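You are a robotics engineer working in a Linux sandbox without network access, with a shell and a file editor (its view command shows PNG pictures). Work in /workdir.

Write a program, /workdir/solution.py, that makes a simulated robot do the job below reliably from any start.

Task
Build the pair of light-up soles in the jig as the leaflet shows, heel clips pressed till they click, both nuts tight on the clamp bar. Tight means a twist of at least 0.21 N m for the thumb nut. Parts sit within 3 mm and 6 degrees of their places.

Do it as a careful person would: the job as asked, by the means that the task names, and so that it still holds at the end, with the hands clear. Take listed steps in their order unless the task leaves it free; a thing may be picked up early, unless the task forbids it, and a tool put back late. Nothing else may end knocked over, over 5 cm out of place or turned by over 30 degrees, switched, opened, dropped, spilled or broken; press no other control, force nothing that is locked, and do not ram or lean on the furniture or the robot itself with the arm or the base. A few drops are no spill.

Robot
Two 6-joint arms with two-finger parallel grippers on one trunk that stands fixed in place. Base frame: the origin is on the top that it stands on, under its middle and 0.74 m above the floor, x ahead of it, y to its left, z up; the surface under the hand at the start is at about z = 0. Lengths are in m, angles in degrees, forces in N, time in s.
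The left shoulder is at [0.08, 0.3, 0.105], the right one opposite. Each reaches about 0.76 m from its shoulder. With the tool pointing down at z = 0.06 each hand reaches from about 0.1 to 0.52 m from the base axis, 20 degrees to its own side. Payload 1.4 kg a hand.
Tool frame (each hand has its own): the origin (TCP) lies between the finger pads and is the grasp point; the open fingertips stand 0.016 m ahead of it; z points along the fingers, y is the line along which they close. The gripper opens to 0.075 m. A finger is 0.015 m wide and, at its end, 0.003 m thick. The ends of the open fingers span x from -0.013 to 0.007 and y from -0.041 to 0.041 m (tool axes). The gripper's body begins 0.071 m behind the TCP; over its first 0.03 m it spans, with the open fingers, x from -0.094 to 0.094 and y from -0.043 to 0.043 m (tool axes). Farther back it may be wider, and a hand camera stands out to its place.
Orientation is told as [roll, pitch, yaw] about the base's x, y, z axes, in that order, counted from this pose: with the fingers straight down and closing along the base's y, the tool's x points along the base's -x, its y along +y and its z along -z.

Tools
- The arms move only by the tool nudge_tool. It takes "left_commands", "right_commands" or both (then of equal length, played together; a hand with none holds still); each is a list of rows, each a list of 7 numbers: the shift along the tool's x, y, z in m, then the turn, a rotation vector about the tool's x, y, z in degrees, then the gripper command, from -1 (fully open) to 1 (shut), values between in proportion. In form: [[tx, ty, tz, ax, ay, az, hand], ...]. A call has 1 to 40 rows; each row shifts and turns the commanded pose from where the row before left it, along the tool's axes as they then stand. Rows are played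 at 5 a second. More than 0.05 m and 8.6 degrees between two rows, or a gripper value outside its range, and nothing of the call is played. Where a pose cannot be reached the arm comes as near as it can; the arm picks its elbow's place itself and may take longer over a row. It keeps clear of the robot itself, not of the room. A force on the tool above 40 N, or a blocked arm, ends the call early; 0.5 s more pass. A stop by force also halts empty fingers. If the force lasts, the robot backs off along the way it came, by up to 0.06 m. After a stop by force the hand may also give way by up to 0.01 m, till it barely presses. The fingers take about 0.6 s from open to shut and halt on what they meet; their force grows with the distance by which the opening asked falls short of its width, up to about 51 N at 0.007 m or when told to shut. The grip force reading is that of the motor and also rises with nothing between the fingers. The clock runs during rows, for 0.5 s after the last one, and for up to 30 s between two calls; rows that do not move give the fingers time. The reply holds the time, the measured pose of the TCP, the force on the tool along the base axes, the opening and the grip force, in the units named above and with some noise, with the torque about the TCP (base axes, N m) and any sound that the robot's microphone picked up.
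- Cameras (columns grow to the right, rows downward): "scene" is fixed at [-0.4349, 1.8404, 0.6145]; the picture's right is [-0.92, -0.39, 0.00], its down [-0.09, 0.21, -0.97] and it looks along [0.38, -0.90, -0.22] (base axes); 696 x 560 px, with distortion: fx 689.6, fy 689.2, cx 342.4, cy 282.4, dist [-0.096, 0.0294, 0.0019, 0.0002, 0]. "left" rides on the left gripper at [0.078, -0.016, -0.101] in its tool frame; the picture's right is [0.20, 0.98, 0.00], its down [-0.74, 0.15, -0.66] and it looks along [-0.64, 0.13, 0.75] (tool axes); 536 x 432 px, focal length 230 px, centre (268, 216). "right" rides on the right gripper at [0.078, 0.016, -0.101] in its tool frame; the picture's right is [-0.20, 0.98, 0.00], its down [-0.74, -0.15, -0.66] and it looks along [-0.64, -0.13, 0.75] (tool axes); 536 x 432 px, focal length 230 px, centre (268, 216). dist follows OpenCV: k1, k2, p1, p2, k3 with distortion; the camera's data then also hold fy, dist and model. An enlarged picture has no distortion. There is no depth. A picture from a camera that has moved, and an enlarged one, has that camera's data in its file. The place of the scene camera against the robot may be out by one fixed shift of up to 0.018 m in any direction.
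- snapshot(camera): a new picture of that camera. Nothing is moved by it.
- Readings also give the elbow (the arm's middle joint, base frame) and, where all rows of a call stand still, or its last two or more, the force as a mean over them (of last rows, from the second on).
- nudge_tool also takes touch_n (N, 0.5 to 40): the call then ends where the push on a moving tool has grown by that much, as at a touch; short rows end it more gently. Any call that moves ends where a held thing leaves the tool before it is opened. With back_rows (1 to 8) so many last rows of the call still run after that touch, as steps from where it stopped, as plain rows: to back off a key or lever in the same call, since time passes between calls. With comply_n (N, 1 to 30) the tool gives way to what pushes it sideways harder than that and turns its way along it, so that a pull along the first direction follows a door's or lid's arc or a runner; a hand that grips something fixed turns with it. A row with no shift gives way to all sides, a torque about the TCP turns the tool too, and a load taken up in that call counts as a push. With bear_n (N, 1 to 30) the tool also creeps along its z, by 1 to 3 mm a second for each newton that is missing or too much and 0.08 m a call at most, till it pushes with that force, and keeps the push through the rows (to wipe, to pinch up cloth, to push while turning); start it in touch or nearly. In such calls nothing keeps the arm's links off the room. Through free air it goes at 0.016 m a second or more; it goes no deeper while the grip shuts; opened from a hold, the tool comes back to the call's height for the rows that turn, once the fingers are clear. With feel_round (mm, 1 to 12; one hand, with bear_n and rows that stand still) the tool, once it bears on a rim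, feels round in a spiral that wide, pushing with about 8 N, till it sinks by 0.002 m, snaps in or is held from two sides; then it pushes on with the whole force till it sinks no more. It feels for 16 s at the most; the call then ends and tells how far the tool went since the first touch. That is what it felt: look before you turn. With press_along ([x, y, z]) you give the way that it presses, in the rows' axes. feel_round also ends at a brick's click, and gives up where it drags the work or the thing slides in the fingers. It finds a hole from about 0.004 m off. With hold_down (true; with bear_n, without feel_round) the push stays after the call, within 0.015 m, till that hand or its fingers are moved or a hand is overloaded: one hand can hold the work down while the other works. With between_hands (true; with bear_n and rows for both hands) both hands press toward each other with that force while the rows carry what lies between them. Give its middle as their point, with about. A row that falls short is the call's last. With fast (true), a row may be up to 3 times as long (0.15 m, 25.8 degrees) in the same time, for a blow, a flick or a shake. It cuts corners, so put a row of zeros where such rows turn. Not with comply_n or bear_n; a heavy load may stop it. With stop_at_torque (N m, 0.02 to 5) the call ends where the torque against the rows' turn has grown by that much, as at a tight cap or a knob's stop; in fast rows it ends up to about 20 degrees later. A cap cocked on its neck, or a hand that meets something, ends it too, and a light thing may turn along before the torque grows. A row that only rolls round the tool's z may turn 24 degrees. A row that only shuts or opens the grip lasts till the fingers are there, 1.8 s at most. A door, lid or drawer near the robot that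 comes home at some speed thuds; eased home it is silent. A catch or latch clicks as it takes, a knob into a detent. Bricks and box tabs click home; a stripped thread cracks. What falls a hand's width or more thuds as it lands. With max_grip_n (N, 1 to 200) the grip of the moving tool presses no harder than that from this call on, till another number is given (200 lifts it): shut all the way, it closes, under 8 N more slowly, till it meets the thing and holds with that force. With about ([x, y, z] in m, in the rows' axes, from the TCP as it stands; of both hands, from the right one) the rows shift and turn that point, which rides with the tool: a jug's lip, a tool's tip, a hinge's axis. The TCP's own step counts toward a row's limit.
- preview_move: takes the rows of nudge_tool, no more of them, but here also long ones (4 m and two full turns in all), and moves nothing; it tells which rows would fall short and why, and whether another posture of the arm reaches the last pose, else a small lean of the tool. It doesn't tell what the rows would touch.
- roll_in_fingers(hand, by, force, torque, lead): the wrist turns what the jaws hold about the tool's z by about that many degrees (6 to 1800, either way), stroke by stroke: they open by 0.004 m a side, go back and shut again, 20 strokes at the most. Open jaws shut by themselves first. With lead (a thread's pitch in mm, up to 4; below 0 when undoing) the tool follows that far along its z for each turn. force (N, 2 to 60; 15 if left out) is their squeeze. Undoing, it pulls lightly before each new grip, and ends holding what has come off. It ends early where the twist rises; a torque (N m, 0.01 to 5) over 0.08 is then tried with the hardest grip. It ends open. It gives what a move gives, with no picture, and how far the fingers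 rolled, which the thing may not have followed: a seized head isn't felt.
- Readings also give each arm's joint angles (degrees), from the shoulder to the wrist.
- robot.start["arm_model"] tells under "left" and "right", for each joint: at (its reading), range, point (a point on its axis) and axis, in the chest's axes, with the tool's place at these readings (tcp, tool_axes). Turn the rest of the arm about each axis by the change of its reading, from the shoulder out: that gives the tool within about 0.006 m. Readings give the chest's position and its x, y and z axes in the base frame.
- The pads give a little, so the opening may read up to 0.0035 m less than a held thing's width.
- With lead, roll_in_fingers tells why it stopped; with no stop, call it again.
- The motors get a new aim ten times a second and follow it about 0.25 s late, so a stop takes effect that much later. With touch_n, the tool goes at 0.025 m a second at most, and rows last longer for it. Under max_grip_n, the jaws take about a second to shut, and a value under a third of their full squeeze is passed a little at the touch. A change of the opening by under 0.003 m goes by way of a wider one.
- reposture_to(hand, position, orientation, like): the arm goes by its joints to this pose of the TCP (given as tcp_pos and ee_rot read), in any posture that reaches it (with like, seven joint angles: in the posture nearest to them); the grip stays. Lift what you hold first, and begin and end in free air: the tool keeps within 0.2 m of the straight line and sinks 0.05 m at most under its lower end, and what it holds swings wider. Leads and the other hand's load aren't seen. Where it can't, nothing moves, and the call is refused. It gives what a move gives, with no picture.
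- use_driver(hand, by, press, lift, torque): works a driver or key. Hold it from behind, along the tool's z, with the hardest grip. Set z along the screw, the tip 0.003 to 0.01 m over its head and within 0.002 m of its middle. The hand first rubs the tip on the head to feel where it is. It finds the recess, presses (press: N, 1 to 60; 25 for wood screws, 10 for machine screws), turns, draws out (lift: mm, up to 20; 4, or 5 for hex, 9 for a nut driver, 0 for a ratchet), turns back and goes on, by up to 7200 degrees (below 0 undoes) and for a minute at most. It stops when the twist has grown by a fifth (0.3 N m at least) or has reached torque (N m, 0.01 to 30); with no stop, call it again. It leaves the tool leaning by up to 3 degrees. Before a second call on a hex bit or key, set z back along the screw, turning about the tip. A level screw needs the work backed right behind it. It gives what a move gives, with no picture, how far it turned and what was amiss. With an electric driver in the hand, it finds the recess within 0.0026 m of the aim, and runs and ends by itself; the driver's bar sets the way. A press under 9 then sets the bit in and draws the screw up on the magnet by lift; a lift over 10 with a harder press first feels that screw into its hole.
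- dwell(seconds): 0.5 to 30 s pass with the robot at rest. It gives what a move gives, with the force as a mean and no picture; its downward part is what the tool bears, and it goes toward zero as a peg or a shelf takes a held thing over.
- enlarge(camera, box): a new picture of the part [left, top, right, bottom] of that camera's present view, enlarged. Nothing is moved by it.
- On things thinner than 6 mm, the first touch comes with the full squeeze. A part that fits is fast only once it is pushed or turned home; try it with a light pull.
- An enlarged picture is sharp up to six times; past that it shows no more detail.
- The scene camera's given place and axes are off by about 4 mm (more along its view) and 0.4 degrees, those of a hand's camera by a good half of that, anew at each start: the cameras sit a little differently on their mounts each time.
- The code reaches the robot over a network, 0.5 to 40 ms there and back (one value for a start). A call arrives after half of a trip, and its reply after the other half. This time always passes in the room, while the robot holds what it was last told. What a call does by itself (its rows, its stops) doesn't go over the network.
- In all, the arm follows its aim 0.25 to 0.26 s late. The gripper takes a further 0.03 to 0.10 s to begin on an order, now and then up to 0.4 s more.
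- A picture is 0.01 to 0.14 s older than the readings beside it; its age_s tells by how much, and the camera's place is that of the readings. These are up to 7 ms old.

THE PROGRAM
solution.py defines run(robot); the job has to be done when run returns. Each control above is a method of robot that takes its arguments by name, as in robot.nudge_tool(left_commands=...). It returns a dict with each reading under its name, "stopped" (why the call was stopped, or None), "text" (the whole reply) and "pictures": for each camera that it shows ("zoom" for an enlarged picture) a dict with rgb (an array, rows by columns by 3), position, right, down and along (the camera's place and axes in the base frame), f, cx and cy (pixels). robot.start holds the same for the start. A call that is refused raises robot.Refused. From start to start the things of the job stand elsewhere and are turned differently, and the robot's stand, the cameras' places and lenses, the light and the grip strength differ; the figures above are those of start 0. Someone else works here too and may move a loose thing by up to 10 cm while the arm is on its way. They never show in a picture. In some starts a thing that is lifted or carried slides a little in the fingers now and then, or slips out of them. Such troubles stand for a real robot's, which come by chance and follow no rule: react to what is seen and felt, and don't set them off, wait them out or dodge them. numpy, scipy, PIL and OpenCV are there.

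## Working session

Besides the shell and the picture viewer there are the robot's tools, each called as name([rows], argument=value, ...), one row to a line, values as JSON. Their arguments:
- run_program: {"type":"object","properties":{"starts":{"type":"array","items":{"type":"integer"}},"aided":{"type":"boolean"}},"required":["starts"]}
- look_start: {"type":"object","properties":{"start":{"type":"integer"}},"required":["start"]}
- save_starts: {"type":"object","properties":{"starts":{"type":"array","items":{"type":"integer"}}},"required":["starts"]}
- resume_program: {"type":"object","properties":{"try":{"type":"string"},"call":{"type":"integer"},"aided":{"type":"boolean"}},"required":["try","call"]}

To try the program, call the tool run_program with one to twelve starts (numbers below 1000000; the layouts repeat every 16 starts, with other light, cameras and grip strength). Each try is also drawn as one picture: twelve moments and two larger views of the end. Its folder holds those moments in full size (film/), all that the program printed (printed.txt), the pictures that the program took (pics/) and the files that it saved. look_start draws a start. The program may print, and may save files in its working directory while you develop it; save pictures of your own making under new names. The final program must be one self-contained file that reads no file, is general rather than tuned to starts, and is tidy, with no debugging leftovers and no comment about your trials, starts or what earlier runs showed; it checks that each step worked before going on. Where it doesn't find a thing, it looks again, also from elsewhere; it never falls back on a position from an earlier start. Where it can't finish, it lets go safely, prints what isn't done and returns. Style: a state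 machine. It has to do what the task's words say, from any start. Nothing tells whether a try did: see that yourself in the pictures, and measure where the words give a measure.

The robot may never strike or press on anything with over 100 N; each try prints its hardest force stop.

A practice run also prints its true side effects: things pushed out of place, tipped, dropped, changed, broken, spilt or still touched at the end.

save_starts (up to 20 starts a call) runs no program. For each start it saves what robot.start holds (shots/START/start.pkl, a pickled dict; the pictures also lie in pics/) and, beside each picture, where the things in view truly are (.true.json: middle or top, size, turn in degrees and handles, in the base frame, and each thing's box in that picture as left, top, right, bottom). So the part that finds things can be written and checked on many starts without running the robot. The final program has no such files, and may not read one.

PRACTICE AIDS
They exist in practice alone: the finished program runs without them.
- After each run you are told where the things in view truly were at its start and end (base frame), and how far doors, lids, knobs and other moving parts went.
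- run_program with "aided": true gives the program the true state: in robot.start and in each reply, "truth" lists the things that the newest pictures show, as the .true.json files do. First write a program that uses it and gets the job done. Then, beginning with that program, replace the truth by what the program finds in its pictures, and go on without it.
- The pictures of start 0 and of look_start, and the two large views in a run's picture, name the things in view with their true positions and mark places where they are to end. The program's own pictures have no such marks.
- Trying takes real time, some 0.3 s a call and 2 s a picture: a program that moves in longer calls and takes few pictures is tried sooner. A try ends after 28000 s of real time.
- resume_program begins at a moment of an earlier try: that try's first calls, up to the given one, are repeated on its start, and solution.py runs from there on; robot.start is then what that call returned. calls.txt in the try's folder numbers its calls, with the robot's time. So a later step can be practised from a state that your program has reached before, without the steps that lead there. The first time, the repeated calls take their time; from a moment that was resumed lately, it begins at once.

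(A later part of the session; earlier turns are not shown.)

```bash
cd /workdir && cat src/d_arm.py src/g_bench.py
```

```text
# ---------------------------------------------------------------------------------------- arms
# Poses of a hand are those of its grip frame: the origin lies between the fingertips, z points
# back along the fingers, y is the way they close and x points away from the camera.

GRIP = pose(TOOL_DOWN, (0, 0, 16.3 * MM))
WIDE_OPEN = 75 * MM
JOINTS = [0, 1, 3, 4, 5, 6]
UPRIGHT = np.array([0, 0, 90, 90, 90, 0]) * DEG
STRAIGHTEST_ELBOW = 36 * DEG


class Linkage:
    """The joints of an arm as the robot describes them."""

    def __init__(self, start, hand):
        model, chest = start["arm_model"][hand], np.array(start["chest position"])
        self.zero = np.array(model["at"])[JOINTS] * DEG
        self.limits = np.array(model["range"])[JOINTS] * DEG
        self.limits[2, 0] = STRAIGHTEST_ELBOW
        self.points = np.array(model["point"])[JOINTS] + chest
        self.axes = unit(np.array(model["axis"], float)[JOINTS])
        self.end = pose(nearest_rotation(np.transpose(model["tool_axes"])),
                        np.array(model["tcp"]) + chest) @ GRIP
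        self.end, self.points, self.axes = self.chain(UPRIGHT)
        self.zero, self.foot = UPRIGHT, self.points[0] * [1, 1, 0]
        self.senses = np.sign(self.axes[range(6), [2, 1, 1, 1, 0, 2]])
        self.wrist = np.array([self.points[5, 0], self.foot[1], self.points[4, 2]])
        places = np.vstack([self.points[1:4], self.wrist]) - self.foot
        self.shoulder = places[0, 0] + 1j * places[0, 2]
        self.links = np.diff(places[:, 0] + 1j * places[:, 2])

    def chain(self, joints):
        """The grip frame and the joints' points and axes."""
        frame, points, axes = np.eye(4), [], []
        for point, axis, angle in zip(self.points, self.axes, joints - self.zero):
            points.append(apply(frame, point))
            axes.append(frame[:3, :3] @ axis)
            rotation = turn(axis * angle)
            frame = frame @ pose(rotation, point - rotation @ point)
        return frame @ self.end, np.array(points), np.array(axes)

    def slopes(self, joints, point):
        """How a point of the hand shifts and turns with each joint."""
        _, points, axes = self.chain(joints)
        return np.c_[np.cross(axes, point - points), axes].T

    def solve(self, frames):
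        """The joint angles, elbow up, for a frame or a stack of them, and whether they exist."""
        rotation = frames[..., :3, :3] @ self.end[:3, :3].T
        wrist = frames[..., :3, 3] + rotation @ (self.wrist - self.end[:3, 3]) - self.foot
        swing = np.arctan2(wrist[..., 1], wrist[..., 0])
        cos, sin = np.cos(swing)[..., None], np.sin(swing)[..., None]
        ahead = cos * rotation[..., 0, :] + sin * rotation[..., 1, :]
        aside = cos * rotation[..., 1, :] - sin * rotation[..., 0, :]
        pitch = np.arctan2(ahead[..., 2], rotation[..., 2, 2])
        upper, fore, drop = self.links
        span = (np.hypot(wrist[..., 0], wrist[..., 1]) + 1j * wrist[..., 2]
                - drop * np.exp(-1j * pitch) - self.shoulder)
        bend = (abs(upper) ** 2 + abs(span) ** 2 - abs(fore) ** 2) / (2 * abs(upper) * abs(span))
        rise = np.angle(span) + np.arccos(np.clip(bend, -1, 1))
        shoulder = np.angle(upper) - rise
        elbow = np.angle(fore) - np.angle(span - abs(upper) * np.exp(1j * rise))
        joints = UPRIGHT + self.senses * np.stack([
            swing, shoulder, elbow - shoulder, pitch - elbow,
            -np.arcsin(np.clip(aside[..., 2], -1, 1)), np.arctan2(aside[..., 0], aside[..., 1])], -1)
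        return joints, np.abs(bend) < 0.99

    def joints_at(self, frame):
        """As `solve`, refined so that `chain` gives the same frame back."""
        joints = self.solve(frame)[0]
        miss = difference(self.chain(joints)[0], frame)
        return joints + np.linalg.lstsq(self.slopes(joints, frame[:3, 3]), miss, rcond=1e-2)[0]


class Calibration:
    """Learns how far a hand truly is from where the motors say, from things seen lying level.

    The unknowns are six joint offsets, the give of four joints under the arm's weight, the height
    and tilt of the arm's foot, a shift and turn of the hand, and the place and yaw of each
    landmark: a thing that has not moved between its sightings.
    """
    OFFSETS, GIVE, FOOT, HAND = slice(0, 6), slice(6, 10), slice(10, 13), slice(13, 19)
    PLAY = np.array([0.1, 0.05, 0.05, 0.08, 0.08, 0.08]) * DEG

    def __init__(self, linkage):
        self.linkage, self.landmarks, self.anchor = linkage, [], np.eye(4)
        self.values = np.r_[np.zeros(6), np.array([0.07, 0, 0.65, 0.7]) * DEG,
                            -2 * MM, 0, -0.7 * DEG, np.zeros(6)]
        self.spread = np.diag(np.square(np.r_[
            np.array([0.3, 0.7, 0.8, 3, 2, 2, 0.08, 0.15, 0.15, 0.25]) * DEG,
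            3 * MM, 0.5 * DEG, 0.8 * DEG, np.array([1, 1, 1]) * MM, np.full(3, 0.3 * DEG)]))

    def torques(self, joints):
        frame, points, axes = self.linkage.chain(joints)
        masses = np.array([points[2], points[3], apply(frame, [0, 0, 0.106])])
        weights = np.array([[0.7, 0.4, 1], [0, 0.4, 1], [0, 0, 1], [0, 0, 1]])
        levers = weights @ masses - weights.sum(1)[:, None] * points[1:5]
        return np.sum(np.cross(levers, -9.81 * UP) * axes[1:5], 1)

    def errors(self, joints, values):
        return values[self.OFFSETS] + np.r_[0, values[self.GIVE] * self.torques(joints), 0]

    def ends(self, values):
        """What comes before the first joint and after the last one."""
        foot = pose(None, self.linkage.foot)
        lean = moved(np.eye(4), np.r_[0, 0, values[self.FOOT], 0])
        return self.anchor @ foot @ lean @ inverse(foot), moved(np.eye(4), values[self.HAND])

    def true_frame(self, joints, values=None):
        values = self.values if values is None else values
        before, after = self.ends(values)
        return before @ self.linkage.chain(joints + self.errors(joints, values))[0] @ after

    def joints_for(self, frame):
        """The joint readings at which the hand truly has this pose."""
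        before, after = self.ends(self.values)
        joints = self.linkage.joints_at(inverse(before) @ frame @ inverse(after))
        return joints - self.errors(joints - self.values[self.OFFSETS], self.values)

    def room(self, frames):
        """How far the joints, true and as read, stay from their limits at these true poses."""
        before, after = self.ends(self.values)
        joints, reached = self.linkage.solve(inverse(before) @ frames @ inverse(after))
        errors, doubt = self.values[self.OFFSETS], 2 * np.sqrt(np.diag(self.spread)[self.OFFSETS])
        low = self.linkage.limits[:, 0] + np.maximum(errors + doubt, 0)
        high = self.linkage.limits[:, 1] + np.minimum(errors - doubt, 0)
        return np.where(reached, np.minimum(joints - low, high - joints).min(-1), -np.pi)

    def slopes(self, joints, values, point):
        """How a point of the hand truly shifts and turns with each unknown."""
        point = apply(inverse(self.anchor), point)
        by_joint = self.linkage.slopes(joints + self.errors(joints, values), point)
        frame, level = inverse(self.anchor) @ self.true_frame(joints, values), np.eye(3)[:2]
        return np.c_[by_joint, by_joint[:, 1:5] * self.torques(joints), np.r_[UP, 0, 0, 0],
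                     np.c_[np.cross(level, point - self.linkage.foot), level].T,
                     np.r_[frame[:3, :3], np.zeros((3, 3))],
                     np.c_[np.cross(frame[:3, :3].T, point - frame[:3, 3]), frame[:3, :3].T].T,
                     np.zeros((6, 3 * len(self.landmarks)))]

    def slot(self, landmark):
        return self.HAND.stop + 3 * self.landmarks.index(landmark) + np.arange(3)

    def place(self, landmark, height):
        x, y, yaw = self.values[self.slot(landmark)]
        return flat_pose(x, y, height, yaw)

    def forget(self, landmark):
        if landmark in self.landmarks:
            keep = np.delete(np.arange(len(self.values)), self.slot(landmark))
            self.values, self.spread = self.values[keep], self.spread[np.ix_(keep, keep)]
            self.landmarks.remove(landmark)

    def learn(self, joints, seen, spread, height, landmark):
        """Takes in a thing's pose in the grip frame; False if that does not fit what is known."""
        guess = self.true_frame(joints) @ seen
        if landmark not in self.landmarks:
            self.landmarks.append(landmark)
            self.values = np.r_[self.values, guess[:2, 3], yaw_of(guess)]
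            self.spread = block_diag(self.spread, 0.01 * np.eye(3))
        slot = self.slot(landmark)
        axes, play = np.kron(np.eye(2), guess[:3, :3]), self.linkage.slopes(joints, guess[:3, 3])
        noise = (2 * axes @ spread @ axes.T + (play * self.PLAY ** 2) @ play.T
                 + np.diag(np.square([0.3 * MM] * 3 + [0.06 * DEG] * 3)))
        values = self.values
        for _ in range(2):
            frame = self.true_frame(joints, values) @ seen
            x, y, yaw = values[slot]
            yaw = yaw_of(frame) - wrap(yaw_of(frame) - yaw, np.pi)
            slopes = self.slopes(joints, values, frame[:3, 3])
            slopes[[0, 1, 5], slot] = -1
            miss = difference(flat_pose(x, y, height, yaw), frame)
            surprise = slopes @ (values - self.values) - miss
            weight = np.linalg.inv(slopes @ self.spread @ slopes.T + noise)
            gain = self.spread @ slopes.T @ weight
            values = self.values + gain @ surprise
        if surprise @ weight @ surprise > 35:
            return False
        self.values, self.spread = values, self.spread - gain @ slopes @ self.spread
        return True


def join_worlds(hand, own, common):
    """Shifts and turns one arm's world so that its things fall on those the other arm saw."""
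    pairs = [(thing, other) for thing in own for other in common
             if thing.matches(other) and thing.distance(other.frame[:3, 3]) < 50 * MM
             and thing.lies_level and other.lies_level]
    if len(pairs) < 2:
        return
    source, goal = (np.array([complex(*pair[k].frame[:2, 3]) for pair in pairs]) for k in (0, 1))
    weights = np.ones(len(pairs))
    for _ in range(5):
        start, end = np.average(source, weights=weights), np.average(goal, weights=weights)
        spin = unit_phase(np.sum(weights * (goal - end) * np.conj(source - start)) + 0.003)
        weights = 1 / (1 + (np.abs(end + spin * (source - start) - goal) / (3 * MM)) ** 2)
    shift = end - spin * start
    hand.calibration.anchor = flat_pose(shift.real, shift.imag, 0, np.angle(spin))
    for thing in own:
        thing.frame = hand.calibration.anchor @ thing.frame


def unit_phase(number):
    return number / abs(number)


class Bench:
    """The things of the job and a height map of what else stands on the bench."""
    CELL, CORNER, CELLS = 3 * MM, np.array([-0.05, -1.05]), (310, 700)
    CLUTTER, LEAFLET_SLOPE, LEAFLET_TOP = 50 * MM, 1.5, 0.26

    def __init__(self, things, views):
        self.things = things
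        self.jig = next(thing for thing in things if thing.name == "jig")
        grid = self.CORNER + np.stack(np.indices(self.CELLS), -1) * self.CELL
        hidden = np.ones(self.CELLS, np.uint8)
        for view in views:
            picture = view.pictures[0]
            points = apply(inverse(view.camera), np.dstack([grid, np.zeros(self.CELLS)]))
            pixels = picture.project(points).clip(-99, 9000).astype(np.float32)
            bare = cv2.erode(picture.bare & picture.free, np.ones((3, 3)))
            close = (points[..., 2] > 0.03) & (np.linalg.norm(points, axis=2) < 0.55)
            hidden[close & (cv2.remap(bare, pixels, None, cv2.INTER_NEAREST) > 0)] = 0
        for thing in things:
            self.paint(hidden, thing.corners(), 0, margin=12 * MM)
        hidden = cv2.morphologyEx(hidden, cv2.MORPH_OPEN, np.ones((3, 3)))
        self.fixed = hidden.astype(np.float32) * self.CLUTTER
        behind = grid - self.jig.frame[:2, 3]
        sheet = cv2.morphologyEx(hidden, cv2.MORPH_OPEN, np.ones((21, 21)))
        sheet = cv2.dilate(sheet, np.ones((13, 13))) & hidden
        sheet &= (behind[..., 0] > 0.1) & (np.abs(behind[..., 1]) < 0.35)
        depth = np.cumsum(np.maximum.accumulate(sheet), 0) * self.CELL
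        slope = np.minimum(depth * self.LEAFLET_SLOPE + 4 * MM, self.LEAFLET_TOP)
        self.leaflet = depth > 0
        self.fixed = np.where(self.leaflet, slope, self.fixed).astype(np.float32)
        for thing in things:
            self.note_stand(thing)

    def note_stand(self, thing):
        if thing.lies_level and level_of(thing.name, thing.frame) > 0:
            self.paint(self.fixed, thing.corners(), STAND_TOP - 3 * MM, margin=6 * MM)

    def add(self, thing):
        """Takes in a part that was found later on, and may have been charted as clutter."""
        cleared = self.fixed.copy()
        self.paint(cleared, thing.corners(), 0, margin=25 * MM)
        self.fixed = np.where(self.fixed == np.float32(self.CLUTTER), cleared, self.fixed)
        self.things.append(thing)
        self.note_stand(thing)

    def paint(self, chart, points, value, margin=0.0):
        cells = (points[:, 1::-1] - self.CORNER[::-1]) / self.CELL
        hull = cv2.convexHull(cells.round().astype(np.int32))
        cv2.fillConvexPoly(chart, hull, float(value))
        cv2.polylines(chart, [hull], True, float(value), max(1, int(2 * margin / self.CELL)))

    def heights(self, without=None, margin=0.0):
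        """How high things stand over each cell; tall ones are given a wider berth."""
        chart, slabs = self.fixed.copy(), []
        for thing in self.things:
            if thing is not without:
                slabs += [apply(thing.frame, np.c_[loop, np.full(len(loop), top)] * MM)
                          for loop, _, top in thing.shape.layers]
        for slab in sorted(slabs, key=lambda slab: slab[:, 2].max()):
            top = slab[:, 2].max()
            self.paint(chart, slab, top, max(margin, 8 * MM * (top > 55 * MM)))
        return np.maximum(chart, self.fixed)

    def look_up(self, chart, points):
        cells = ((points[..., :2] - self.CORNER) / self.CELL).round().astype(int)
        cells = cells.clip(0, np.array(self.CELLS) - 1)
        return chart[cells[..., 0], cells[..., 1]]

    def headroom(self, chart, points):
        """How far the lowest of some points stays above what stands under it."""
        return (points[..., 2] - self.look_up(chart, points)).min(-1)

    def supports(self, thing):
        """Whether a part can be lying where it was seen: not in the air, not in the leaflet."""
        return (self.headroom(self.heights(margin=12 * MM), thing.corners()) < 16 * MM
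                and not self.look_up(self.leaflet, thing.frame[:3, 3]))

    def elbow_room(self, chart):
        """For each cell the distance to the nearest one that is not bare bench."""
        return cv2.distanceTransform((chart <= 0).astype(np.uint8), cv2.DIST_L2, 3) * self.CELL
```

```bash
cd /workdir && sed -n 158,185p runs/038_start108/log.txt | sed -E 's/ +/ /g' | cut -c1-200; ls runs/038_start108 | grep -E 'png|jpg' | head -30
```

```text
 [256] gauge midsole z0.4 sup 1.00 seen 1014 step [ 0.78 0.3 0.08 -0.03 0.01 0.15]
== choose ('light module', 1) [256] t=390 
== approach ('light module', 1) [256] t=390 0 left [ 316. 52. -165.] thing [448.23 51.01 0. 0. 0. 96.22] grasp [ 0. 0. 5.5 18.82 -0. 179.01] gap 45.8
 [260] spot n=1 sup 1.00 seen 165 step [-2.03 1.47 -0.09 -0.05 0.41 0.64] 
== grip ('light module', 1) [260] t=404 
 [262] l {'heed': 0} at [446.35 51.23 23.87 -8.66 -9.9 -83. ] F [ 0.2 -0.7 0.6] T 0.01 gap 46.1 
 [263] l {'heed': 0} at [445.6 52.45 21.26 -8.75 -9.69 -82.91] F [-0.7 0.1 0.4] T 0.01 gap 46.1 
 [263] settled [-0.88 -0.36 -1.85 0.05 0.1 -0.17]
 [265] l {'heed': 0} at [446.5 49.52 4.42 -8.72 -9.69 -82.62] F [-1.5 0.3 0. ] T 0.02 gap 46.1 
 [266] l {'heed': 0} at [446.61 49. 4.73 -8.79 -9.77 -82.61] F [-0.3 0.2 -0.4] T -0.01 gap 46.1 
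 [266] settled [-0.33 -0.11 -0.77 -0.04 0.1 0.13]
 [267] l {'max_grip_n': 200} at [446.58 49.15 3.5 -8.74 -9.54 -82.63] F [0.7 0.2 0.6] T 0.05 gap 0.1 
!! grip: the fingers missed the light module
== recover ('light module', 1) [267] t=415 
== choose ('light module', 1) [269] t=419 
== approach ('light module', 1) [269] t=419 0 left [316. 52. 0.] thing [446.94 49.1 0. 0. 0. 96.92] grasp [ 0. 0. 5.5 -9.42 -9.42 -89.64] gap 49.8
 [272] spot n=10 sup 0.00 seen 168 step [0. 0. 0. 0. 0. 0.] 
== search ('light module', 1) [272] t=426 
 FOUND light module 0 0.97 True [500.41 46.56 0. 0. 0. 107.45]
== choose ('light module', 1) [274] t=430 
== approach ('light module', 1) [274] t=430 0 left [316. 52. 180.] thing [500.41 46.56 0. 0. 0. 107.45] grasp [ 0. 0. 5.5 37.42 -0. 176.07] gap 45.8
 [277] spot n=1 sup 1.00 seen 165 step [-0.48 0.75 -0.25 -0.03 0.31 0.22] 
== grip ('light module', 1) [277] t=436 
 [279] l {'heed': 0} at [497.42 53.04 22.64 -15.02 -20.89 -71.37] F [ 0.4 0.3 -0.3] T -0.01 gap 45.5 
 [279] settled [-0.06 -0.13 0.7 0.01 -0.23 -0.19]
 [281] l {'heed': 0} at [499.8 45.9 4.75 -15.31 -20.77 -70.85] F [-0.8 0.8 -0.5] T -0.04 gap 45.5 
 [281] settled [ 0.09 -0.3 -0.75 -0.2 0.11 0.25]
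 [282] l {'max_grip_n': 200} at [499.99 46.04 5.01 -15.19 -20.59 -70.86] F [-1.9 0.7 0.4] T -0.02 gap 27.0 
film.png
v0267_trouble.png
v0272_spot.png
v0500_shank0.4.png
```

```bash
cd /workdir && cat src/b_vision.py
```

```text
# -------------------------------------------------------------------------------------- shapes

TOP, FOOT, LIGHT_PAINT, DARK_PAINT, SHINY = range(5)
COLOURS = ("bench", "slate", "lilac", "white", "green", "black", "orange", "blue", "pink", "red",
           "gold", "brass", "steel")


class Solid:
    """Height maps of the top and the underside of a body, for testing lines of sight."""
    CELL = 0.5

    def __init__(self, layers):
        points = np.vstack([loop for loop, _, _ in layers])
        self.low = np.r_[points.min(0) - 1, min(layer[1] for layer in layers)]
        self.high = np.r_[points.max(0) + 1, max(layer[2] for layer in layers)]
        size = np.ceil((self.high - self.low)[:2] / self.CELL).astype(int) + 1
        self.bottom = np.full(size[::-1], 1.0, np.float32)
        self.top = np.zeros(size[::-1], np.float32)
        for loop, bottom, top in layers:
            corners = [np.round((loop - self.low[:2]) / self.CELL * 16).astype(np.int32)]
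            cv2.fillPoly(self.bottom, corners, float(bottom), shift=4)
            cv2.fillPoly(self.top, corners, float(top), shift=4)
        empty = cv2.dilate((self.top <= self.bottom).astype(np.uint8), np.ones((3, 3))) > 0
        self.top = cv2.erode(self.top, np.ones((3, 3)))
        self.top[empty] = -1

    def contains(self, points):
        cell = np.round((points[..., :2] - self.low[:2]) / self.CELL).astype(int)
        col = np.clip(cell[..., 0], 0, self.top.shape[1] - 1)
        row = np.clip(cell[..., 1], 0, self.top.shape[0] - 1)
        return (points[..., 2] > self.bottom[row, col]) & (points[..., 2] < self.top[row, col])

    def hides(self, points, eye):
        ray = eye - points
        ray[np.abs(ray) < 1e-6] = 1e-6
        first, second = (self.low - points) / ray, (self.high - points) / ray
        enter = np.maximum(np.minimum(first, second).max(1), 0.5 / np.linalg.norm(ray, axis=1))
        leave = np.minimum(np.maximum(first, second).min(1), 1)
        hit = enter < leave
        along = enter[hit, None] + (leave - enter)[hit, None] * np.linspace(0.01, 0.99, 28)
        hit[hit] = self.contains(points[hit, None] + along[..., None] * ray[hit, None]).any(1)
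        return hit


class Shape:
    """A body as a camera sees it: points along its edges. It is described in millimetres.

    Each row of `edges` holds a point, the tangent, the direction into the face of known colour,
    the kind of edge, the colour and the length of edge that the point stands for. `period` is
    the turn after which the body looks the same again.
    """
    tipped, lie = False, np.eye(4)

    def __init__(self, colour, outline, height, spacing=2.0, period=2 * np.pi):
        self.colour, self.outline, self.spacing, self.period = colour, outline, spacing, period
        self.height, self.radius = height * MM, np.linalg.norm(outline, axis=1).max() * MM
        self.edges = np.zeros((0, 12))
        self.walls, self.solids, self.layers = [], [], []
        self.slices = np.array([np.c_[outline, np.full(len(outline), z)]
                                for z in np.linspace(0, height, 14)])
        self.roughness = 0.2 * MM

    def edge(self, loop, z, kind=TOP, colour=None, closed=True):
        """Adds a level edge; its face lies to the left of the way in which it runs."""
        ends = np.vstack([loop, loop[:1]]) if closed else np.asarray(loop)
        length = np.r_[0, np.cumsum(np.linalg.norm(np.diff(ends, axis=0), axis=1))]
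        count = max(3, int(round(length[-1] / self.spacing)))
        at = (np.arange(count) + 0.5) * length[-1] / count

        def point(offset):
            return np.c_[np.interp(at + offset, length, ends[:, 0]),
                         np.interp(at + offset, length, ends[:, 1])]

        tangent = np.c_[unit(point(0.3) - point(-0.3)), np.zeros(count)]
        inward = np.tile(UP, (count, 1)) if kind == FOOT else np.cross(UP, tangent)
        tags = [kind, COLOURS.index(colour or self.colour), length[-1] / count]
        rows = np.c_[point(0), np.full(count, z), tangent, inward, np.tile(tags, (count, 1))]
        self.edges = np.vstack([self.edges, rows])

    def line(self, start, end, inward):
        """Adds a straight edge in any direction."""
        count = max(2, int(np.linalg.norm(end - start) / self.spacing))
        tags = [*unit(end - start), *inward, TOP, COLOURS.index(self.colour), self.spacing]
        self.edges = np.vstack([self.edges, [[*(start + share * (end - start)), *tags]
                                             for share in np.linspace(0.15, 0.8, count)]])

    def wall(self, loop, bottom, top, colour=None, closed=True):
        """Adds an upright wall, whose outline depends on where it is seen from."""
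        self.walls.append((loop, bottom, top, COLOURS.index(colour or self.colour), closed))

    def block(self, loop, bottom, top):
        self.edge(loop, top)
        self.edge(loop, bottom, FOOT)
        self.wall(loop, bottom, top)

    def solid(self, *layers):
        """Adds matter from layers (loop, underside, top), later ones drawn over earlier ones."""
        self.layers += layers
        self.solids.append(Solid(layers))

    def hides(self, points, eye):
        hidden = np.zeros(len(points), bool)
        for solid in self.solids:
            hidden |= solid.hides(points, eye)
        return hidden

    def edges_seen_from(self, eye):
        """The edges whose level face is toward the eye, or else whose wall is."""
        edges, sight = self.edges.copy(), unit(eye - self.edges[:, :3])
        inward, up = np.cross(UP, edges[:, 3:6]), np.where(edges[:, 9] == FOOT, -1, 1)
        level = up * sight[:, 2] > 0
        under, beside = level & (up < 0), ~level & (np.sum(inward * sight, 1) < -0.12)
        edges[under, 6:9], edges[under, 9] = inward[under], TOP
        edges[beside, 6:9], edges[beside, 9] = -up[beside, None] * UP, FOOT
        rows = [edges[level | beside]]
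        for loop, bottom, top, colour, closed in self.walls:
            along = unit(np.roll(loop, -1, 0) - loop)
            front = np.sum(np.c_[along[:, 1], -along[:, 0]] * (eye[:2] - loop), 1) > 0
            for i in np.flatnonzero(front != np.roll(front, 1)):
                before = along[i - 1]
                convex = before[0] * along[i, 1] - before[1] * along[i, 0] > 0
                if convex and (closed or 0 < i < len(loop) - 1):
                    inward = along[i] if front[i] else -before
                    inward = unit(inward + 0.5 * np.array([-along[i, 1], along[i, 0]]))
                    count = max(2, int((top - bottom) / self.spacing))
                    heights = bottom + (top - bottom) * np.linspace(0.15, 0.85, count)
                    rows.append([[*loop[i], z, *UP, *inward, 0, FOOT, colour, self.spacing]
                                 for z in heights])
        return np.vstack(rows)


class Tipped(Shape):
    """A body that has fallen over: turned by `yaw` and then by `fall` about its new y.

    Turned back by `least_turn`, it falls the rest of the way by itself. Angles are in degrees.
    """
    tipped = True

    def __init__(self, upright, yaw, fall, least_turn, period=360):
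        rotation = turn([0, fall * DEG, 0]) @ turn([0, 0, yaw * DEG])
        points = upright.edges[:, :3] @ rotation.T
        low, high = points.min(0), points.max(0)
        self.lie = pose(rotation, -np.r_[(low + high)[:2] / 2, low[2]])
        outline = cv2.convexHull(apply(self.lie, upright.edges[:, :3])[:, :2].astype(np.float32))
        super().__init__(upright.colour, outline[:, 0], (high - low)[2], period=period * DEG)
        self.upright, self.yaw, self.fall, self.least_turn = upright, yaw, fall, least_turn
        self.edges, self.slices = carried(self.lie, upright.edges), apply(self.lie, upright.slices)
        self.layers, self.roughness = [(self.outline, 0, (high - low)[2])], upright.roughness

    def hides(self, points, eye):
        return self.upright.hides(apply(inverse(self.lie), points), apply(inverse(self.lie), eye))

    def edges_seen_from(self, eye):
        return carried(self.lie, self.upright.edges_seen_from(apply(inverse(self.lie), eye)))


def carried(frame, edges, scale=1.0):
    """The edges of a body that is put at a pose."""
    return np.c_[apply(frame, edges[:, :3] * scale), edges[:, 3:6] @ frame[:3, :3].T,
                 edges[:, 6:9] @ frame[:3, :3].T, edges[:, 9:]]


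# -------------------------------------------------------------------------------------- vision

BENCH_CHROMA = np.array([-0.38, 0.08])
NEARBY = tuple(itertools.product((0, 3, -3), repeat=2))


def ramp(values, low, high):
    return np.clip((values - low) / (high - low), 0, 1)


def chroma(rgb):
    logs = np.log(np.maximum(rgb, 0) + 6.0)
    return logs[..., 0] - logs[..., 1], logs[..., 2] - logs[..., 1]


def bench_colour(rgb):
    """The colour of the bench top in a picture; None if too little of it shows."""
    pixels = cv2.blur(rgb, (3, 3))[::3, ::3].reshape(-1, 3).astype(np.float32)
    tints = np.stack(chroma(pixels), 1)
    centre = BENCH_CHROMA
    for radius in (0.16, 0.12, 0.09, 0.07):
        near = np.linalg.norm(tints - centre, axis=1) < radius
        if near.sum() < 400:
            return None
        centre = np.median(tints[near], 0)
    return np.median(pixels[near], 0)


def likeness(colour, rgb, bench):
    """How much pixels look like the named colour (0 to 1), given the colour of the bench."""
    cast = (np.array(chroma(bench)) - BENCH_CHROMA).tolist()
    red, blue = chroma(rgb)
    red, blue = red - cast[0], blue - cast[1]
    light = rgb[..., 1] / float(bench[1])
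    grey = (ramp(red, -0.27, -0.19) * ramp(red, 0.16, 0.08)
            * ramp(blue, 0.30, 0.22) * ramp(blue, -0.25, -0.12))
    if colour == "bench":
        return (ramp(red, -0.2, -0.28) * ramp(red, -0.75, -0.6)
                * ramp(blue, -0.12, -0.03) * ramp(blue, 0.3, 0.2))
    if colour == "slate":
        return grey * ramp(light, 1.3, 1.0)
    if colour == "white":
        return grey * ramp(light, 0.45, 0.8)
    if colour == "black":
        bluest = 0.125 + 0.1 * ramp(light, 0.3, 0.15)
        return ramp(light, 0.72, 0.54) * ramp(blue - red - bluest, 0.04, -0.04) * ramp(red, 0.3, 0.15)
    if colour == "steel":
        return ramp(red, -0.3, -0.2) * ramp(red, 0.35, 0.2) * ramp(blue, -0.4, -0.2)
    if colour == "lilac":
        return ramp(blue, 0.16, 0.3) * ramp(red, -0.25, -0.1)
    if colour == "green":
        return ramp(blue, -0.08, -0.2) * ramp(red, -0.3, -0.45)
    if colour == "blue":
        return ramp(blue, 0.2, 0.32) * ramp(red, -0.25, -0.42)
    if colour == "pink":
        return (ramp(red, 0.04, 0.13) * ramp(red, 0.75, 0.6)
                * ramp(blue, -0.08, 0.02) * ramp(blue - red, 0.2, 0.1))
    if colour == "red":
        return ramp(red, 0.4, 0.6) * ramp(blue, -0.45, -0.3)
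    if colour == "orange":
        return ramp(blue, -0.3, -0.5) * ramp(red, 0.33, 0.43)
    brass = ramp(blue, -0.25, -0.5)
    return brass if colour == "brass" else brass * ramp(red, 0.48, 0.38) * ramp(red, -0.45, -0.3)


class Picture:
    """A camera's picture; `free` marks the pixels that the gripper does not cover."""

    def __init__(self, shot, bench):
        self.rgb = shot["rgb"]
        self.focal = shot["f"]
        self.centre = np.array([shot["cx"], shot["cy"]]) - 0.5
        self.size = np.array(self.rgb.shape[1::-1])
        self.bench = bench
        self.free = np.ones(self.rgb.shape[:2], np.uint8)

    def mask(self, colour):
        smooth = cv2.GaussianBlur(self.rgb.astype(np.float32), (0, 0), 0.6)
        return likeness(colour, smooth, self.bench) > 0.5

    def bare(self):
        return self.mask("bench")

    def project(self, points):
        return self.focal * points[..., :2] / np.maximum(points[..., 2:], 1e-3) + self.centre

    def rays(self, pixels):
        flat = (np.asarray(pixels, float) - self.centre) / self.focal
        return np.concatenate([flat, np.ones_like(flat[..., :1])], -1)

    def shows(self, pixels, margin=2):
        inside = ((pixels > margin) & (pixels < self.size - 1 - margin)).all(-1)
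        cell = np.clip(pixels.round(), 0, self.size - 1).astype(int)
        return inside & (self.free[cell[..., 1], cell[..., 0]] > 0)

    def sample(self, pixels):
        return cv2.remap(self.rgb.astype(np.float32), pixels.astype(np.float32), None,
                         cv2.INTER_LINEAR, borderMode=cv2.BORDER_REPLICATE)

    def cover(self, points, margin):
        hull = cv2.convexHull(self.project(points).round().clip(-9000, 9000).astype(np.int32))
        cv2.fillConvexPoly(self.free, hull, 0)
        cv2.polylines(self.free, [hull], True, 0, max(1, int(2 * margin * self.focal)))

    def match_edges(self, edges, reach):
        """Looks across each edge for the step in colour that belongs to it.

        Gives the pixel that was found, the direction of the search and the strength of the find.
        """
        pixel = self.project(edges[:, :3])
        along = unit(self.project(edges[:, :3] + 1e-4 * edges[:, 3:6]) - pixel)
        across = np.c_[along[:, 1], -along[:, 0]]
        inward = self.project(edges[:, :3] + 1e-4 * edges[:, 6:9]) - pixel
        across *= -np.sign(np.sum(across * inward, 1) + 1e-12)[:, None]
        limit = np.clip(reach * self.focal / edges[:, 2], 1.6, 28)
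        span = int(np.ceil(limit.max())) + 3
        offsets = np.arange(-span, span + 0.1, 0.5)
        line = pixel[:, None] + offsets[None, :, None] * across[:, None]
        rgb = sum(self.sample(line + side * along[:, None]) for side in (-1.2, 0, 1.2)) / 3
        inner, outer = rgb[:, :-6], rgb[:, 6:]
        slope = rgb[:, 4:-2] - rgb[:, 2:-4]
        steep = np.linalg.norm(slope, axis=2)
        darker = ramp((inner - outer).sum(2) / (inner.sum(2) + 30), 0.0, 0.05)
        score = np.zeros_like(steep)
        for colour in np.unique(edges[:, 10]).astype(int):
            rows = edges[:, 10] == colour
            like = likeness(COLOURS[colour], rgb[rows], self.bench)
            top = (edges[rows, 9] == TOP)[:, None]
            alike = like[:, 6:] * (1 - top * (0.5 + 0.5 * darker[rows]))
            score[rows] = 0.25 + 0.75 * like[:, :-6] * (1 - alike)
        light, dark = edges[:, 9] == LIGHT_PAINT, edges[:, 9] == DARK_PAINT
        score[light] = darker[light]
        score[dark] = ramp((outer - inner).sum(2) / (outer.sum(2) + 30), 0.0, 0.05)[dark]
        score[edges[:, 9] == SHINY] = 1
        grain = 5 + 0.06 * np.minimum(inner.mean(2), outer.mean(2))
        score *= steep ** 2 / (steep ** 2 + grain ** 2)
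        peak = (steep >= np.roll(steep, 1, 1)) & (steep > np.roll(steep, -1, 1))
        offsets = offsets[3:-3]
        score *= peak & (np.abs(offsets) <= limit[:, None])
        score[:, [0, -1]] = 0
        best = np.argmax(score * np.exp(-0.7 * (offsets / limit[:, None]) ** 2), 1)
        best = best.clip(1, len(offsets) - 2)
        rows = np.arange(len(edges))
        before, at, after = (steep[rows, best + k] for k in (-1, 0, 1))
        fine = np.clip(0.25 * (before - after) / np.minimum(before - 2 * at + after, -1e-6),
                       -0.25, 0.25)
        found = pixel + (offsets[best] + fine)[:, None] * across
        return found, across, score[rows, best] * self.shows(found)


def visible_edges(bodies, others):
    """The edge points of bodies (shape, pose in the camera) that nothing hides, in the camera."""
    edges = np.vstack([carried(frame, shape.edges_seen_from(inverse(frame)[:3, 3] / MM), MM)
                       for shape, frame in bodies])
    edges = edges[(edges[:, 2] > 0.02) & (np.abs(edges[:, :2]).max(1) < 1.3 * edges[:, 2])]
    for shape, frame in list(bodies) + list(others):
        back = inverse(frame)
        edges = edges[~shape.hides(apply(back, edges[:, :3]) / MM, back[:3, 3] / MM)]
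    return edges


class Fit:
    """The outcome of `fit_edges`.

    `frame` is where the pivot is seen from the camera; `step` is its shift and turn, in its own
    frame, and `spread` their covariance. `seen` is the length of
    edge in view (mm) and `support` the part of it that was found where it belongs.
    """

    def __init__(self, pivot, step, spread, seen, support):
        self.frame = pivot @ moved(np.eye(4), step)
        self.step, self.spread, self.seen, self.support = step, spread, seen, support


def fit_edges(pictures, bodies, pivot, doubt, reach, others=(), start=None):
    """Moves bodies, as one, till their edges lie on those in pictures taken from one place.

    `doubt` holds the six standard deviations of their pose in the frame `pivot`, `reach` is how
    far off their edges may be at first, and `others` are bodies that may hide them.
    """
    prior = np.diag(1 / np.square(doubt))
    step = np.zeros(6) if start is None else np.array(start, float)
    to_pivot, weight, seen, support = inverse(pivot), prior, 0.0, 0.0
    pictures = sorted(pictures, key=lambda picture: -picture.focal)
    reaches = [reach]
    while reaches[-1] > 1.2 * MM:
        reaches.append(reaches[-1] * 0.62)
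    for reach in reaches + [1.0 * MM]:
        change = pivot @ moved(np.eye(4), step) @ to_pivot
        edges = visible_edges([(shape, change @ frame) for shape, frame in bodies], others)
        matches, seen = [], 0.0
        for picture in pictures:
            mine = picture.shows(picture.project(edges[:, :3]), 4)
            if mine.any():
                found, across, strength = picture.match_edges(edges[mine], reach)
                matches.append(np.c_[
                    apply(to_pivot @ inverse(change), edges[mine, :3]), picture.rays(found)[:, :2],
                    across, strength, edges[mine, 11], np.full(mine.sum(), picture.focal)])
            edges = edges[~mine]
        if not matches:
            return Fit(pivot, step, np.linalg.inv(prior), 0.0, 0.0)
        matches = np.vstack(matches)
        local, ray, across = matches[:, :3], matches[:, 3:5], matches[:, 5:7]
        strength, length, focal = matches[:, 7:].T
        for _ in range(4):
            turned = local @ turn(step[3:]).T
            point = apply(pivot, turned + step[:3])
            flat = point[:, :2] / point[:, 2:]
            miss = np.sum((ray - flat) * across, 1) * point[:, 2]
            normal = np.c_[across, -np.sum(across * flat, 1)] @ pivot[:3, :3]
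            slopes = np.c_[normal, np.cross(turned, normal)]
            noise = np.hypot(bodies[0][0].roughness, 0.3 * point[:, 2] / focal)
            scale = np.maximum(1.5 * noise, 0.4 * reach)
            trust = ramp(strength, 0.08, 0.5) / (1 + (miss / scale) ** 2) ** 2
            weights = trust * length / 8 / np.maximum(noise, 0.25 * reach) ** 2
            weight = prior + slopes.T @ (slopes * weights[:, None])
            step = step + np.linalg.solve(weight, slopes.T @ (weights * miss) - prior @ step)
        seen = length.sum()
        support = length[(strength > 0.15) & (np.abs(miss) < 2.5 * noise)].sum() / seen
    return Fit(pivot, step, np.linalg.inv(weight), seen, support)


def fit_with_care(pictures, bodies, pivot, doubt, reach, others=(), shifts=NEARBY):
    """As `fit_edges`, but a poor fit is tried again from some shifted poses."""
    best = fit_edges(pictures, bodies, pivot, doubt, reach, others)
    for x, y in shifts:
        if best.support > 0.92:
            break
        start = [x * MM, y * MM, 0, 0, 0, 0]
        fit = fit_edges(pictures, bodies, pivot, doubt, 2 * MM, others, start)
        best = fit if fit.support > best.support + 0.02 else best
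    return best


def blobs(picture, colour, smallest=12):
    """The patches of a colour: for each its pixels and the share of bench around it."""
    mask = (picture.mask(colour) & picture.free).astype(np.uint8)
    if colour in ("black", "white", "slate"):
        mask = cv2.morphologyEx(mask, cv2.MORPH_OPEN, np.ones((3, 3)))
    count, labels, stats, _ = cv2.connectedComponentsWithStats(
        cv2.morphologyEx(mask, cv2.MORPH_CLOSE, np.ones((3, 3))))
    for label, (left, top, width, height, area) in enumerate(stats[1:], 1):
        if area >= smallest:
            corner = np.maximum([left - 6, top - 6], 0)
            box = np.s_[corner[1]:top + height + 6, corner[0]:left + width + 6]
            pixels = np.argwhere(labels[box] == label)[:, ::-1].astype(np.int32)
            hull = cv2.fillConvexPoly(np.zeros_like(mask[box]), cv2.convexHull(pixels), 1)
            ring = cv2.dilate(hull, np.ones((11, 11))) > cv2.dilate(hull, np.ones((5, 5)))
            ring &= picture.free[box] > 0
            yield pixels + corner, picture.bare[box][ring].mean() if ring.any() else 0.0


def on_plane(picture, camera, pixels, height):
    """Where the lines of sight through pixels meet a level plane."""
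    rays = picture.rays(pixels) @ camera[:3, :3].T
    return camera[:3, 3] + rays * ((height - camera[2, 3]) / np.minimum(rays[..., 2:], -1e-3))


def plan_view(picture, camera, centre, height, cells, cell):
    """A level plane as seen from above: its colours, which cells show, and where they are."""
    steps = (np.arange(2 * cells + 1) - cells) * cell
    grid = np.stack([*np.meshgrid(centre[0] + steps, centre[1] + steps),
                     np.full((len(steps), len(steps)), height)], -1)
    points = apply(inverse(camera), grid)
    pixels = picture.project(points).clip(-9000, 9000)
    return picture.sample(pixels), picture.shows(pixels, 0) & (points[..., 2] > 0.01), grid


def match_outline(picture, camera, shape, centre, base, leeway, yaws):
    """Slides and turns a shape's silhouette over the picture near a point of a level plane.

    Gives for each yaw the best match as (score up to 1, pose).
    """
    cell = np.clip(shape.radius / 30, 1 * MM, 4 * MM)
    top, eye = base + shape.height, camera[:3, 3] - [*centre[:2], base]
    half = int((shape.radius + np.linalg.norm(eye[:2]) * shape.height / eye[2]) / cell) + 5
    rgb, shown, grid = plan_view(picture, camera, centre, top, half + int(leeway / cell), cell)
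    like = (likeness(shape.colour, rgb, picture.bench) * shown).astype(np.float32)
    if shape.tipped and shape.colour == "black":
        like = np.maximum(like, ramp(rgb[..., 1] / float(picture.bench[1]), 0.6, 0.5) * shown)
    inside = (like - likeness("bench", rgb, picture.bench) * (1 - like) * shown).astype(np.float32)
    results = []
    for yaw in yaws:
        loops = shape.slices * MM @ turn([0, 0, yaw]).T
        loops += (eye - loops) * (shape.height - loops[..., 2:]) / (eye[2] - loops[..., 2:])
        template = np.zeros((2 * half + 1, 2 * half + 1), np.uint8)
        for corners in ((loops[..., :2] / cell + half) * 16).round().astype(np.int32):
            cv2.fillPoly(template, [corners], 1, shift=4)
        ring = cv2.dilate(template, np.ones((9, 9))) - template
        scores = (cv2.matchTemplate(inside, template.astype(np.float32), cv2.TM_CCORR)
                  - cv2.matchTemplate(like, ring.astype(np.float32), cv2.TM_CCORR))
        _, score, _, (col, row) = cv2.minMaxLoc(scores / template.sum())
        results.append((score, flat_pose(*grid[row + half, col + half, :2], base, yaw)))
    return results
```

```bash
cd /workdir && cat src/f_scene.py; cat src/*.py | awk 'length>100' | wc -l; cat src/*.py | awk '{print length}' | sort -n | tail -3; python3 -m pyflakes --version; python3 -m flake8 --version; python3 -m pylint --version
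```

```text
# ------------------------------------------------------------------------------------ the bench

STAND_TOP = 18 * MM
SOLES = ("outsole", "midsole", "insole")
COUNTS = {"jig": 1, "outsole": 2, "midsole": 2, "insole": 2, "clamp bar": 1, "light module": 2,
          "arch shank": 2, "gel pad": 2, "heel clip": 2, "thumb nut": 2}
SIGHTINGS = {"outsole": 3, "midsole": 3, "clamp bar": 2, "jig": 4, "insole": 1, "heel clip": 1,
             "gel pad": 1, "light module": 1, "arch shank": 1, "thumb nut": 1}


class Thing:
    """A part or the jig. Once a part is built in, it has a `base` and a `seat`: its pose on it."""

    def __init__(self, name, form, frame, merit=0.0):
        self.name, self.form, self.frame, self.merit = name, form, frame, merit
        self.shape, self.lies_level = SHAPES[name, form], True
        self.base = self.seat = None
        self.failures = collections.Counter()

    def corners(self, frame=None):
        outline = self.shape.outline * MM
        points = [np.c_[outline, np.full(len(outline), z)] for z in (0, self.shape.height)]
        return apply(self.frame if frame is None else frame, np.vstack(points))

    def distance(self, point):
        return np.linalg.norm(self.frame[:2, 3] - point[:2])

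    def matches(self, other):
        turned = wrap(yaw_of(self.frame) - yaw_of(other.frame), self.shape.period)
        return (self.name, self.form) == (other.name, other.form) and abs(turned) < 20 * DEG

    def serves_for(self, name, side):
        return self.name == name and (name not in SOLES or self.form == side)


def forms_of(name, tipped=False):
    """The forms to look for. A heel clip on its head passes for upright till it fails to click."""
    return [form for (kind, form), shape in SHAPES.items() if kind == name
            and (tipped or not shape.tipped) and (kind, form) != ("heel clip", "on its head")]


def level_of(name, frame):
    """The height of what a loose thing lies on."""
    return STAND_TOP if name == "insole" and frame[2, 3] > STAND_TOP / 2 else 0.0


def shown_share(view, thing):
    points = apply(inverse(view.camera) @ thing.frame, thing.shape.edges[:, :3] * MM)
    return view.pictures[0].shows(view.pictures[0].project(points)).mean()


def is_above_bench(view, thing, seen):
    return -5 * MM < thing.corners(view.frame @ seen)[:, 2].min() < STUD_TOP * MM


def is_genuine(view, thing, seen):
    """Tells a black part from a shadow or a pocket, and a light module's top from its back."""
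    shape, picture, frame = thing.shape, view.pictures[0], inverse(view.hand.mount) @ seen

    def likeness_at(loop, height):
        pixels = picture.project(apply(frame, np.c_[loop, np.full(len(loop), height)] * MM))
        return likeness(shape.colour, picture.sample(pixels[None]), picture.bench).mean()

    if shape.colour == "black":
        face = np.vstack([shape.outline * share for share in (0.3, 0.6)])
        return likeness_at(face, shape.height / MM) > 0.6
    if thing.name == "light module":
        frame = frame @ pose(shape.lie[:3, :3], shape.lie[:3, 3] * MM)
        toward_top = -unit(apply(frame, 6 * MM * UP)) @ frame[:3, 2]
        is_plain = likeness_at(circle(7), 11.4 * (toward_top > 0)) > 0.5
        return abs(toward_top) < 0.3 or is_plain == (toward_top < 0)
    return True


def measure(view, thing, reach, shifts=()):
    """Fits a loose thing to a view, starting from its pose; gives the fit and the pose seen."""
    tilt = np.clip(2 * np.sqrt(view.hand.calibration.spread[3, 3]), 1.5 * DEG, 4 * DEG)
    tilt = tilt if thing.lies_level else 10 * DEG
    start = inverse(view.camera) @ thing.frame
    doubt = [10 * MM, 10 * MM, 0.15 * tilt - 2 * MM, tilt, tilt, 8 * DEG]
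    fit = fit_with_care(view.pictures, [(thing.shape, start)], start, doubt, reach, shifts=shifts)
    return fit, view.hand.mount @ fit.frame


def measure_askew(view, thing):
    """As `measure`, for a part that may have come to lie tilted on something."""
    start, doubt = inverse(view.camera) @ thing.frame, np.repeat([12 * MM, 15 * DEG], 3)
    fits = [fit_edges(view.pictures, [(thing.shape, start)], start, doubt, 3 * MM + thing.shape.radius / 15,
                      start=[0, 0, 0, roll * DEG, pitch * DEG, 0])
            for roll, pitch in ((0, 0), (22, 0), (-22, 0), (0, 12), (0, -12))]
    fit = max(fits, key=lambda fit: fit.support)
    return fit, view.hand.mount @ fit.frame


def take_in(view, thing, fit, seen):
    """Lets a thing that lies level teach the arm, and notes where it is."""
    calibration, level = view.hand.calibration, level_of(thing.name, view.frame @ seen)
    thing.lies_level = calibration.learn(view.joints, seen, fit.spread, level, thing)
    thing.frame = calibration.place(thing, level) if thing.lies_level else view.frame @ seen
    thing.merit = fit.support


def credit(sighting):
    """How well a sighting fits; that a part has fallen over must be plain to see."""
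    thing, fit, _ = sighting
    return fit.support - 0.04 * thing.shape.tipped


def rough_matches(view, name, form, centre, leeway, level, axis):
    """The poses near a point in which a shape's silhouette fits best, with their scores."""
    shape = SHAPES[name, form]
    angles = np.arange(0, shape.period, np.clip(7 * MM / shape.radius, 3 * DEG, 10 * DEG))
    if axis is not None:
        angles = angles[np.abs(wrap(angles - axis, np.pi)) < 13 * DEG]
    matches = match_outline(view.pictures[0], view.camera, shape, centre, level,
                            leeway + shape.tipped * shape.height / 3, angles)
    best = max(matches, key=lambda match: match[0])
    turned = [match for match in matches if abs(wrap(yaw_of(match[1]) - yaw_of(best[1]))) > 2]
    if turned and shape.period > np.pi:
        return [best, max(turned, key=lambda match: match[0])]
    return [best]


def recognise(view, name, centre, leeway, level, askew, forms=None, axis=None):
    """The best sighting (thing, fit, pose seen) of a kind of thing near a point, or None."""
    trials = [(score, Thing(name, form, frame)) for form in forms or forms_of(name, askew)
              for score, frame in rough_matches(view, name, form, centre, leeway, level, axis)]
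    sightings = []
    for score, thing in trials:
        if score > 0.25 and shown_share(view, thing) > 0.5:
            fit, seen = measure(view, thing, 7 * MM if thing.shape.radius > 50 * MM else 3 * MM)
            if 0.45 < fit.support < 0.93:
                thing.frame = laid_down(view.frame @ seen, level)
                fit, seen = max((fit, seen), measure(view, thing, 4 * MM),
                                key=lambda pair: pair[0].support)
            sightings.append((thing, fit, seen))
            if askew and fit.support < 0.94 and not thing.shape.tipped:
                tilted, seen = measure_askew(view, thing)
                if (tilted.support > max(fit.support + 0.04, 0.85)
                        and is_above_bench(view, thing, seen)):
                    sightings.append((thing, tilted, seen))
    best = max((sighting for sighting in sightings if is_genuine(view, sighting[0], sighting[2])),
               key=credit, default=None)
    return best if best and credit(best) > 0.7 else None


def rim_of(pixels):
    """The pixels that lie just around a patch."""
    return (pixels[:, None] + 2 * np.array([(1, 1), (1, -1), (-1, 1), (-1, -1)])).reshape(-1, 2)


def candidates(view, name, level, askew):
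    """Where a kind of thing may lie in a view: distance, middle and direction of its length."""
    picture, camera, shape = view.pictures[0], view.camera, SHAPES[name, forms_of(name)[0]]
    height = level + shape.height * 0.7
    for pixels, around in blobs(picture, shape.colour):
        points = on_plane(picture, camera, pixels[::1 + len(pixels) // 3000], height)[:, :2]
        centre, size, angle = cv2.minAreaRect(points.astype(np.float32))
        distance = np.linalg.norm(centre - camera[:2, 3])
        fits = (0.6 if askew else 1.1) < max(size) / shape.radius < 2.4 + 20 * MM / shape.radius
        whole, large = picture.shows(rim_of(pixels), 1).all(), shape.radius > 50 * MM
        if distance < 0.42 and fits and (askew or around >= 0.25) and (whole or large):
            slender = large and max(size) > 1.7 * min(size) and name != "jig"
            axis = (angle + 90 * (size[1] > size[0])) * DEG if slender else None
            yield distance + 0.2 * (not whole), np.array(centre), axis


def find_all(views, name, repeats, level, askew=False, least=0.7):
    """The things of a kind that some views show, each measured in the best few of them.

    With `askew` they may also lie tilted or tipped over, and on other things than the bench.
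    """
    shape, things, tried = SHAPES[name, forms_of(name)[0]], [], []
    near = min(shape.radius + 10 * MM, 35 * MM)
    ranked = [(*found, view) for view in views for found in candidates(view, name, level, askew)]
    for _, centre, axis, view in sorted(ranked, key=lambda candidate: candidate[0]):
        tries = [found for place, found in tried if np.linalg.norm(place - centre) < near]
        if sum(tries) >= repeats or len(tries) >= repeats + 3:
            continue
        sighting = recognise(view, name, centre, max(10 * MM, shape.radius / 2), level, askew,
                             axis=axis)
        tried.append((centre, bool(sighting) and sighting[1].support > least))
        if tried[-1][1]:
            thing, fit, seen = sighting
            thing.frame = view.frame @ seen
            known = next((other for other in things if other.distance(thing.frame[:3, 3]) < near), None)
            if known is None:
                take_in(view, thing, fit, seen)
                things.append(thing)
            elif known.matches(thing):
                view.hand.calibration.learn(view.joints, seen, fit.spread, level, known)
                known.merit = max(known.merit, fit.support)
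            elif fit.support > known.merit:
                take_in(view, thing, fit, seen)
                things[things.index(known)] = thing
    return things


def take_stock(views):
    """All the things that one hand's views show; the hand learns its own errors from them.

    It learns the gross ones first, and only from parts that it sees beyond doubt.
    """
    calibration = views[0].hand.calibration
    for name in SIGHTINGS:
        if not calibration.landmarks:
            find_all(views, name, 1, STAND_TOP * (name == "insole"), least=0.9)
    for landmark in list(calibration.landmarks):
        calibration.forget(landmark)
    things = [thing for name, repeats in SIGHTINGS.items()
              for thing in find_all(views, name, repeats, STAND_TOP * (name == "insole"))]
    for thing in things:
        if thing.lies_level:
            thing.frame = calibration.place(thing, thing.frame[2, 3])
    for landmark in list(calibration.landmarks):
        if landmark.name != "jig":
            calibration.forget(landmark)
    return things
23
107
108
110
python3.13: No module named pyflakes
python3.13: No module named flake8
python3.13: No module named pylint
```

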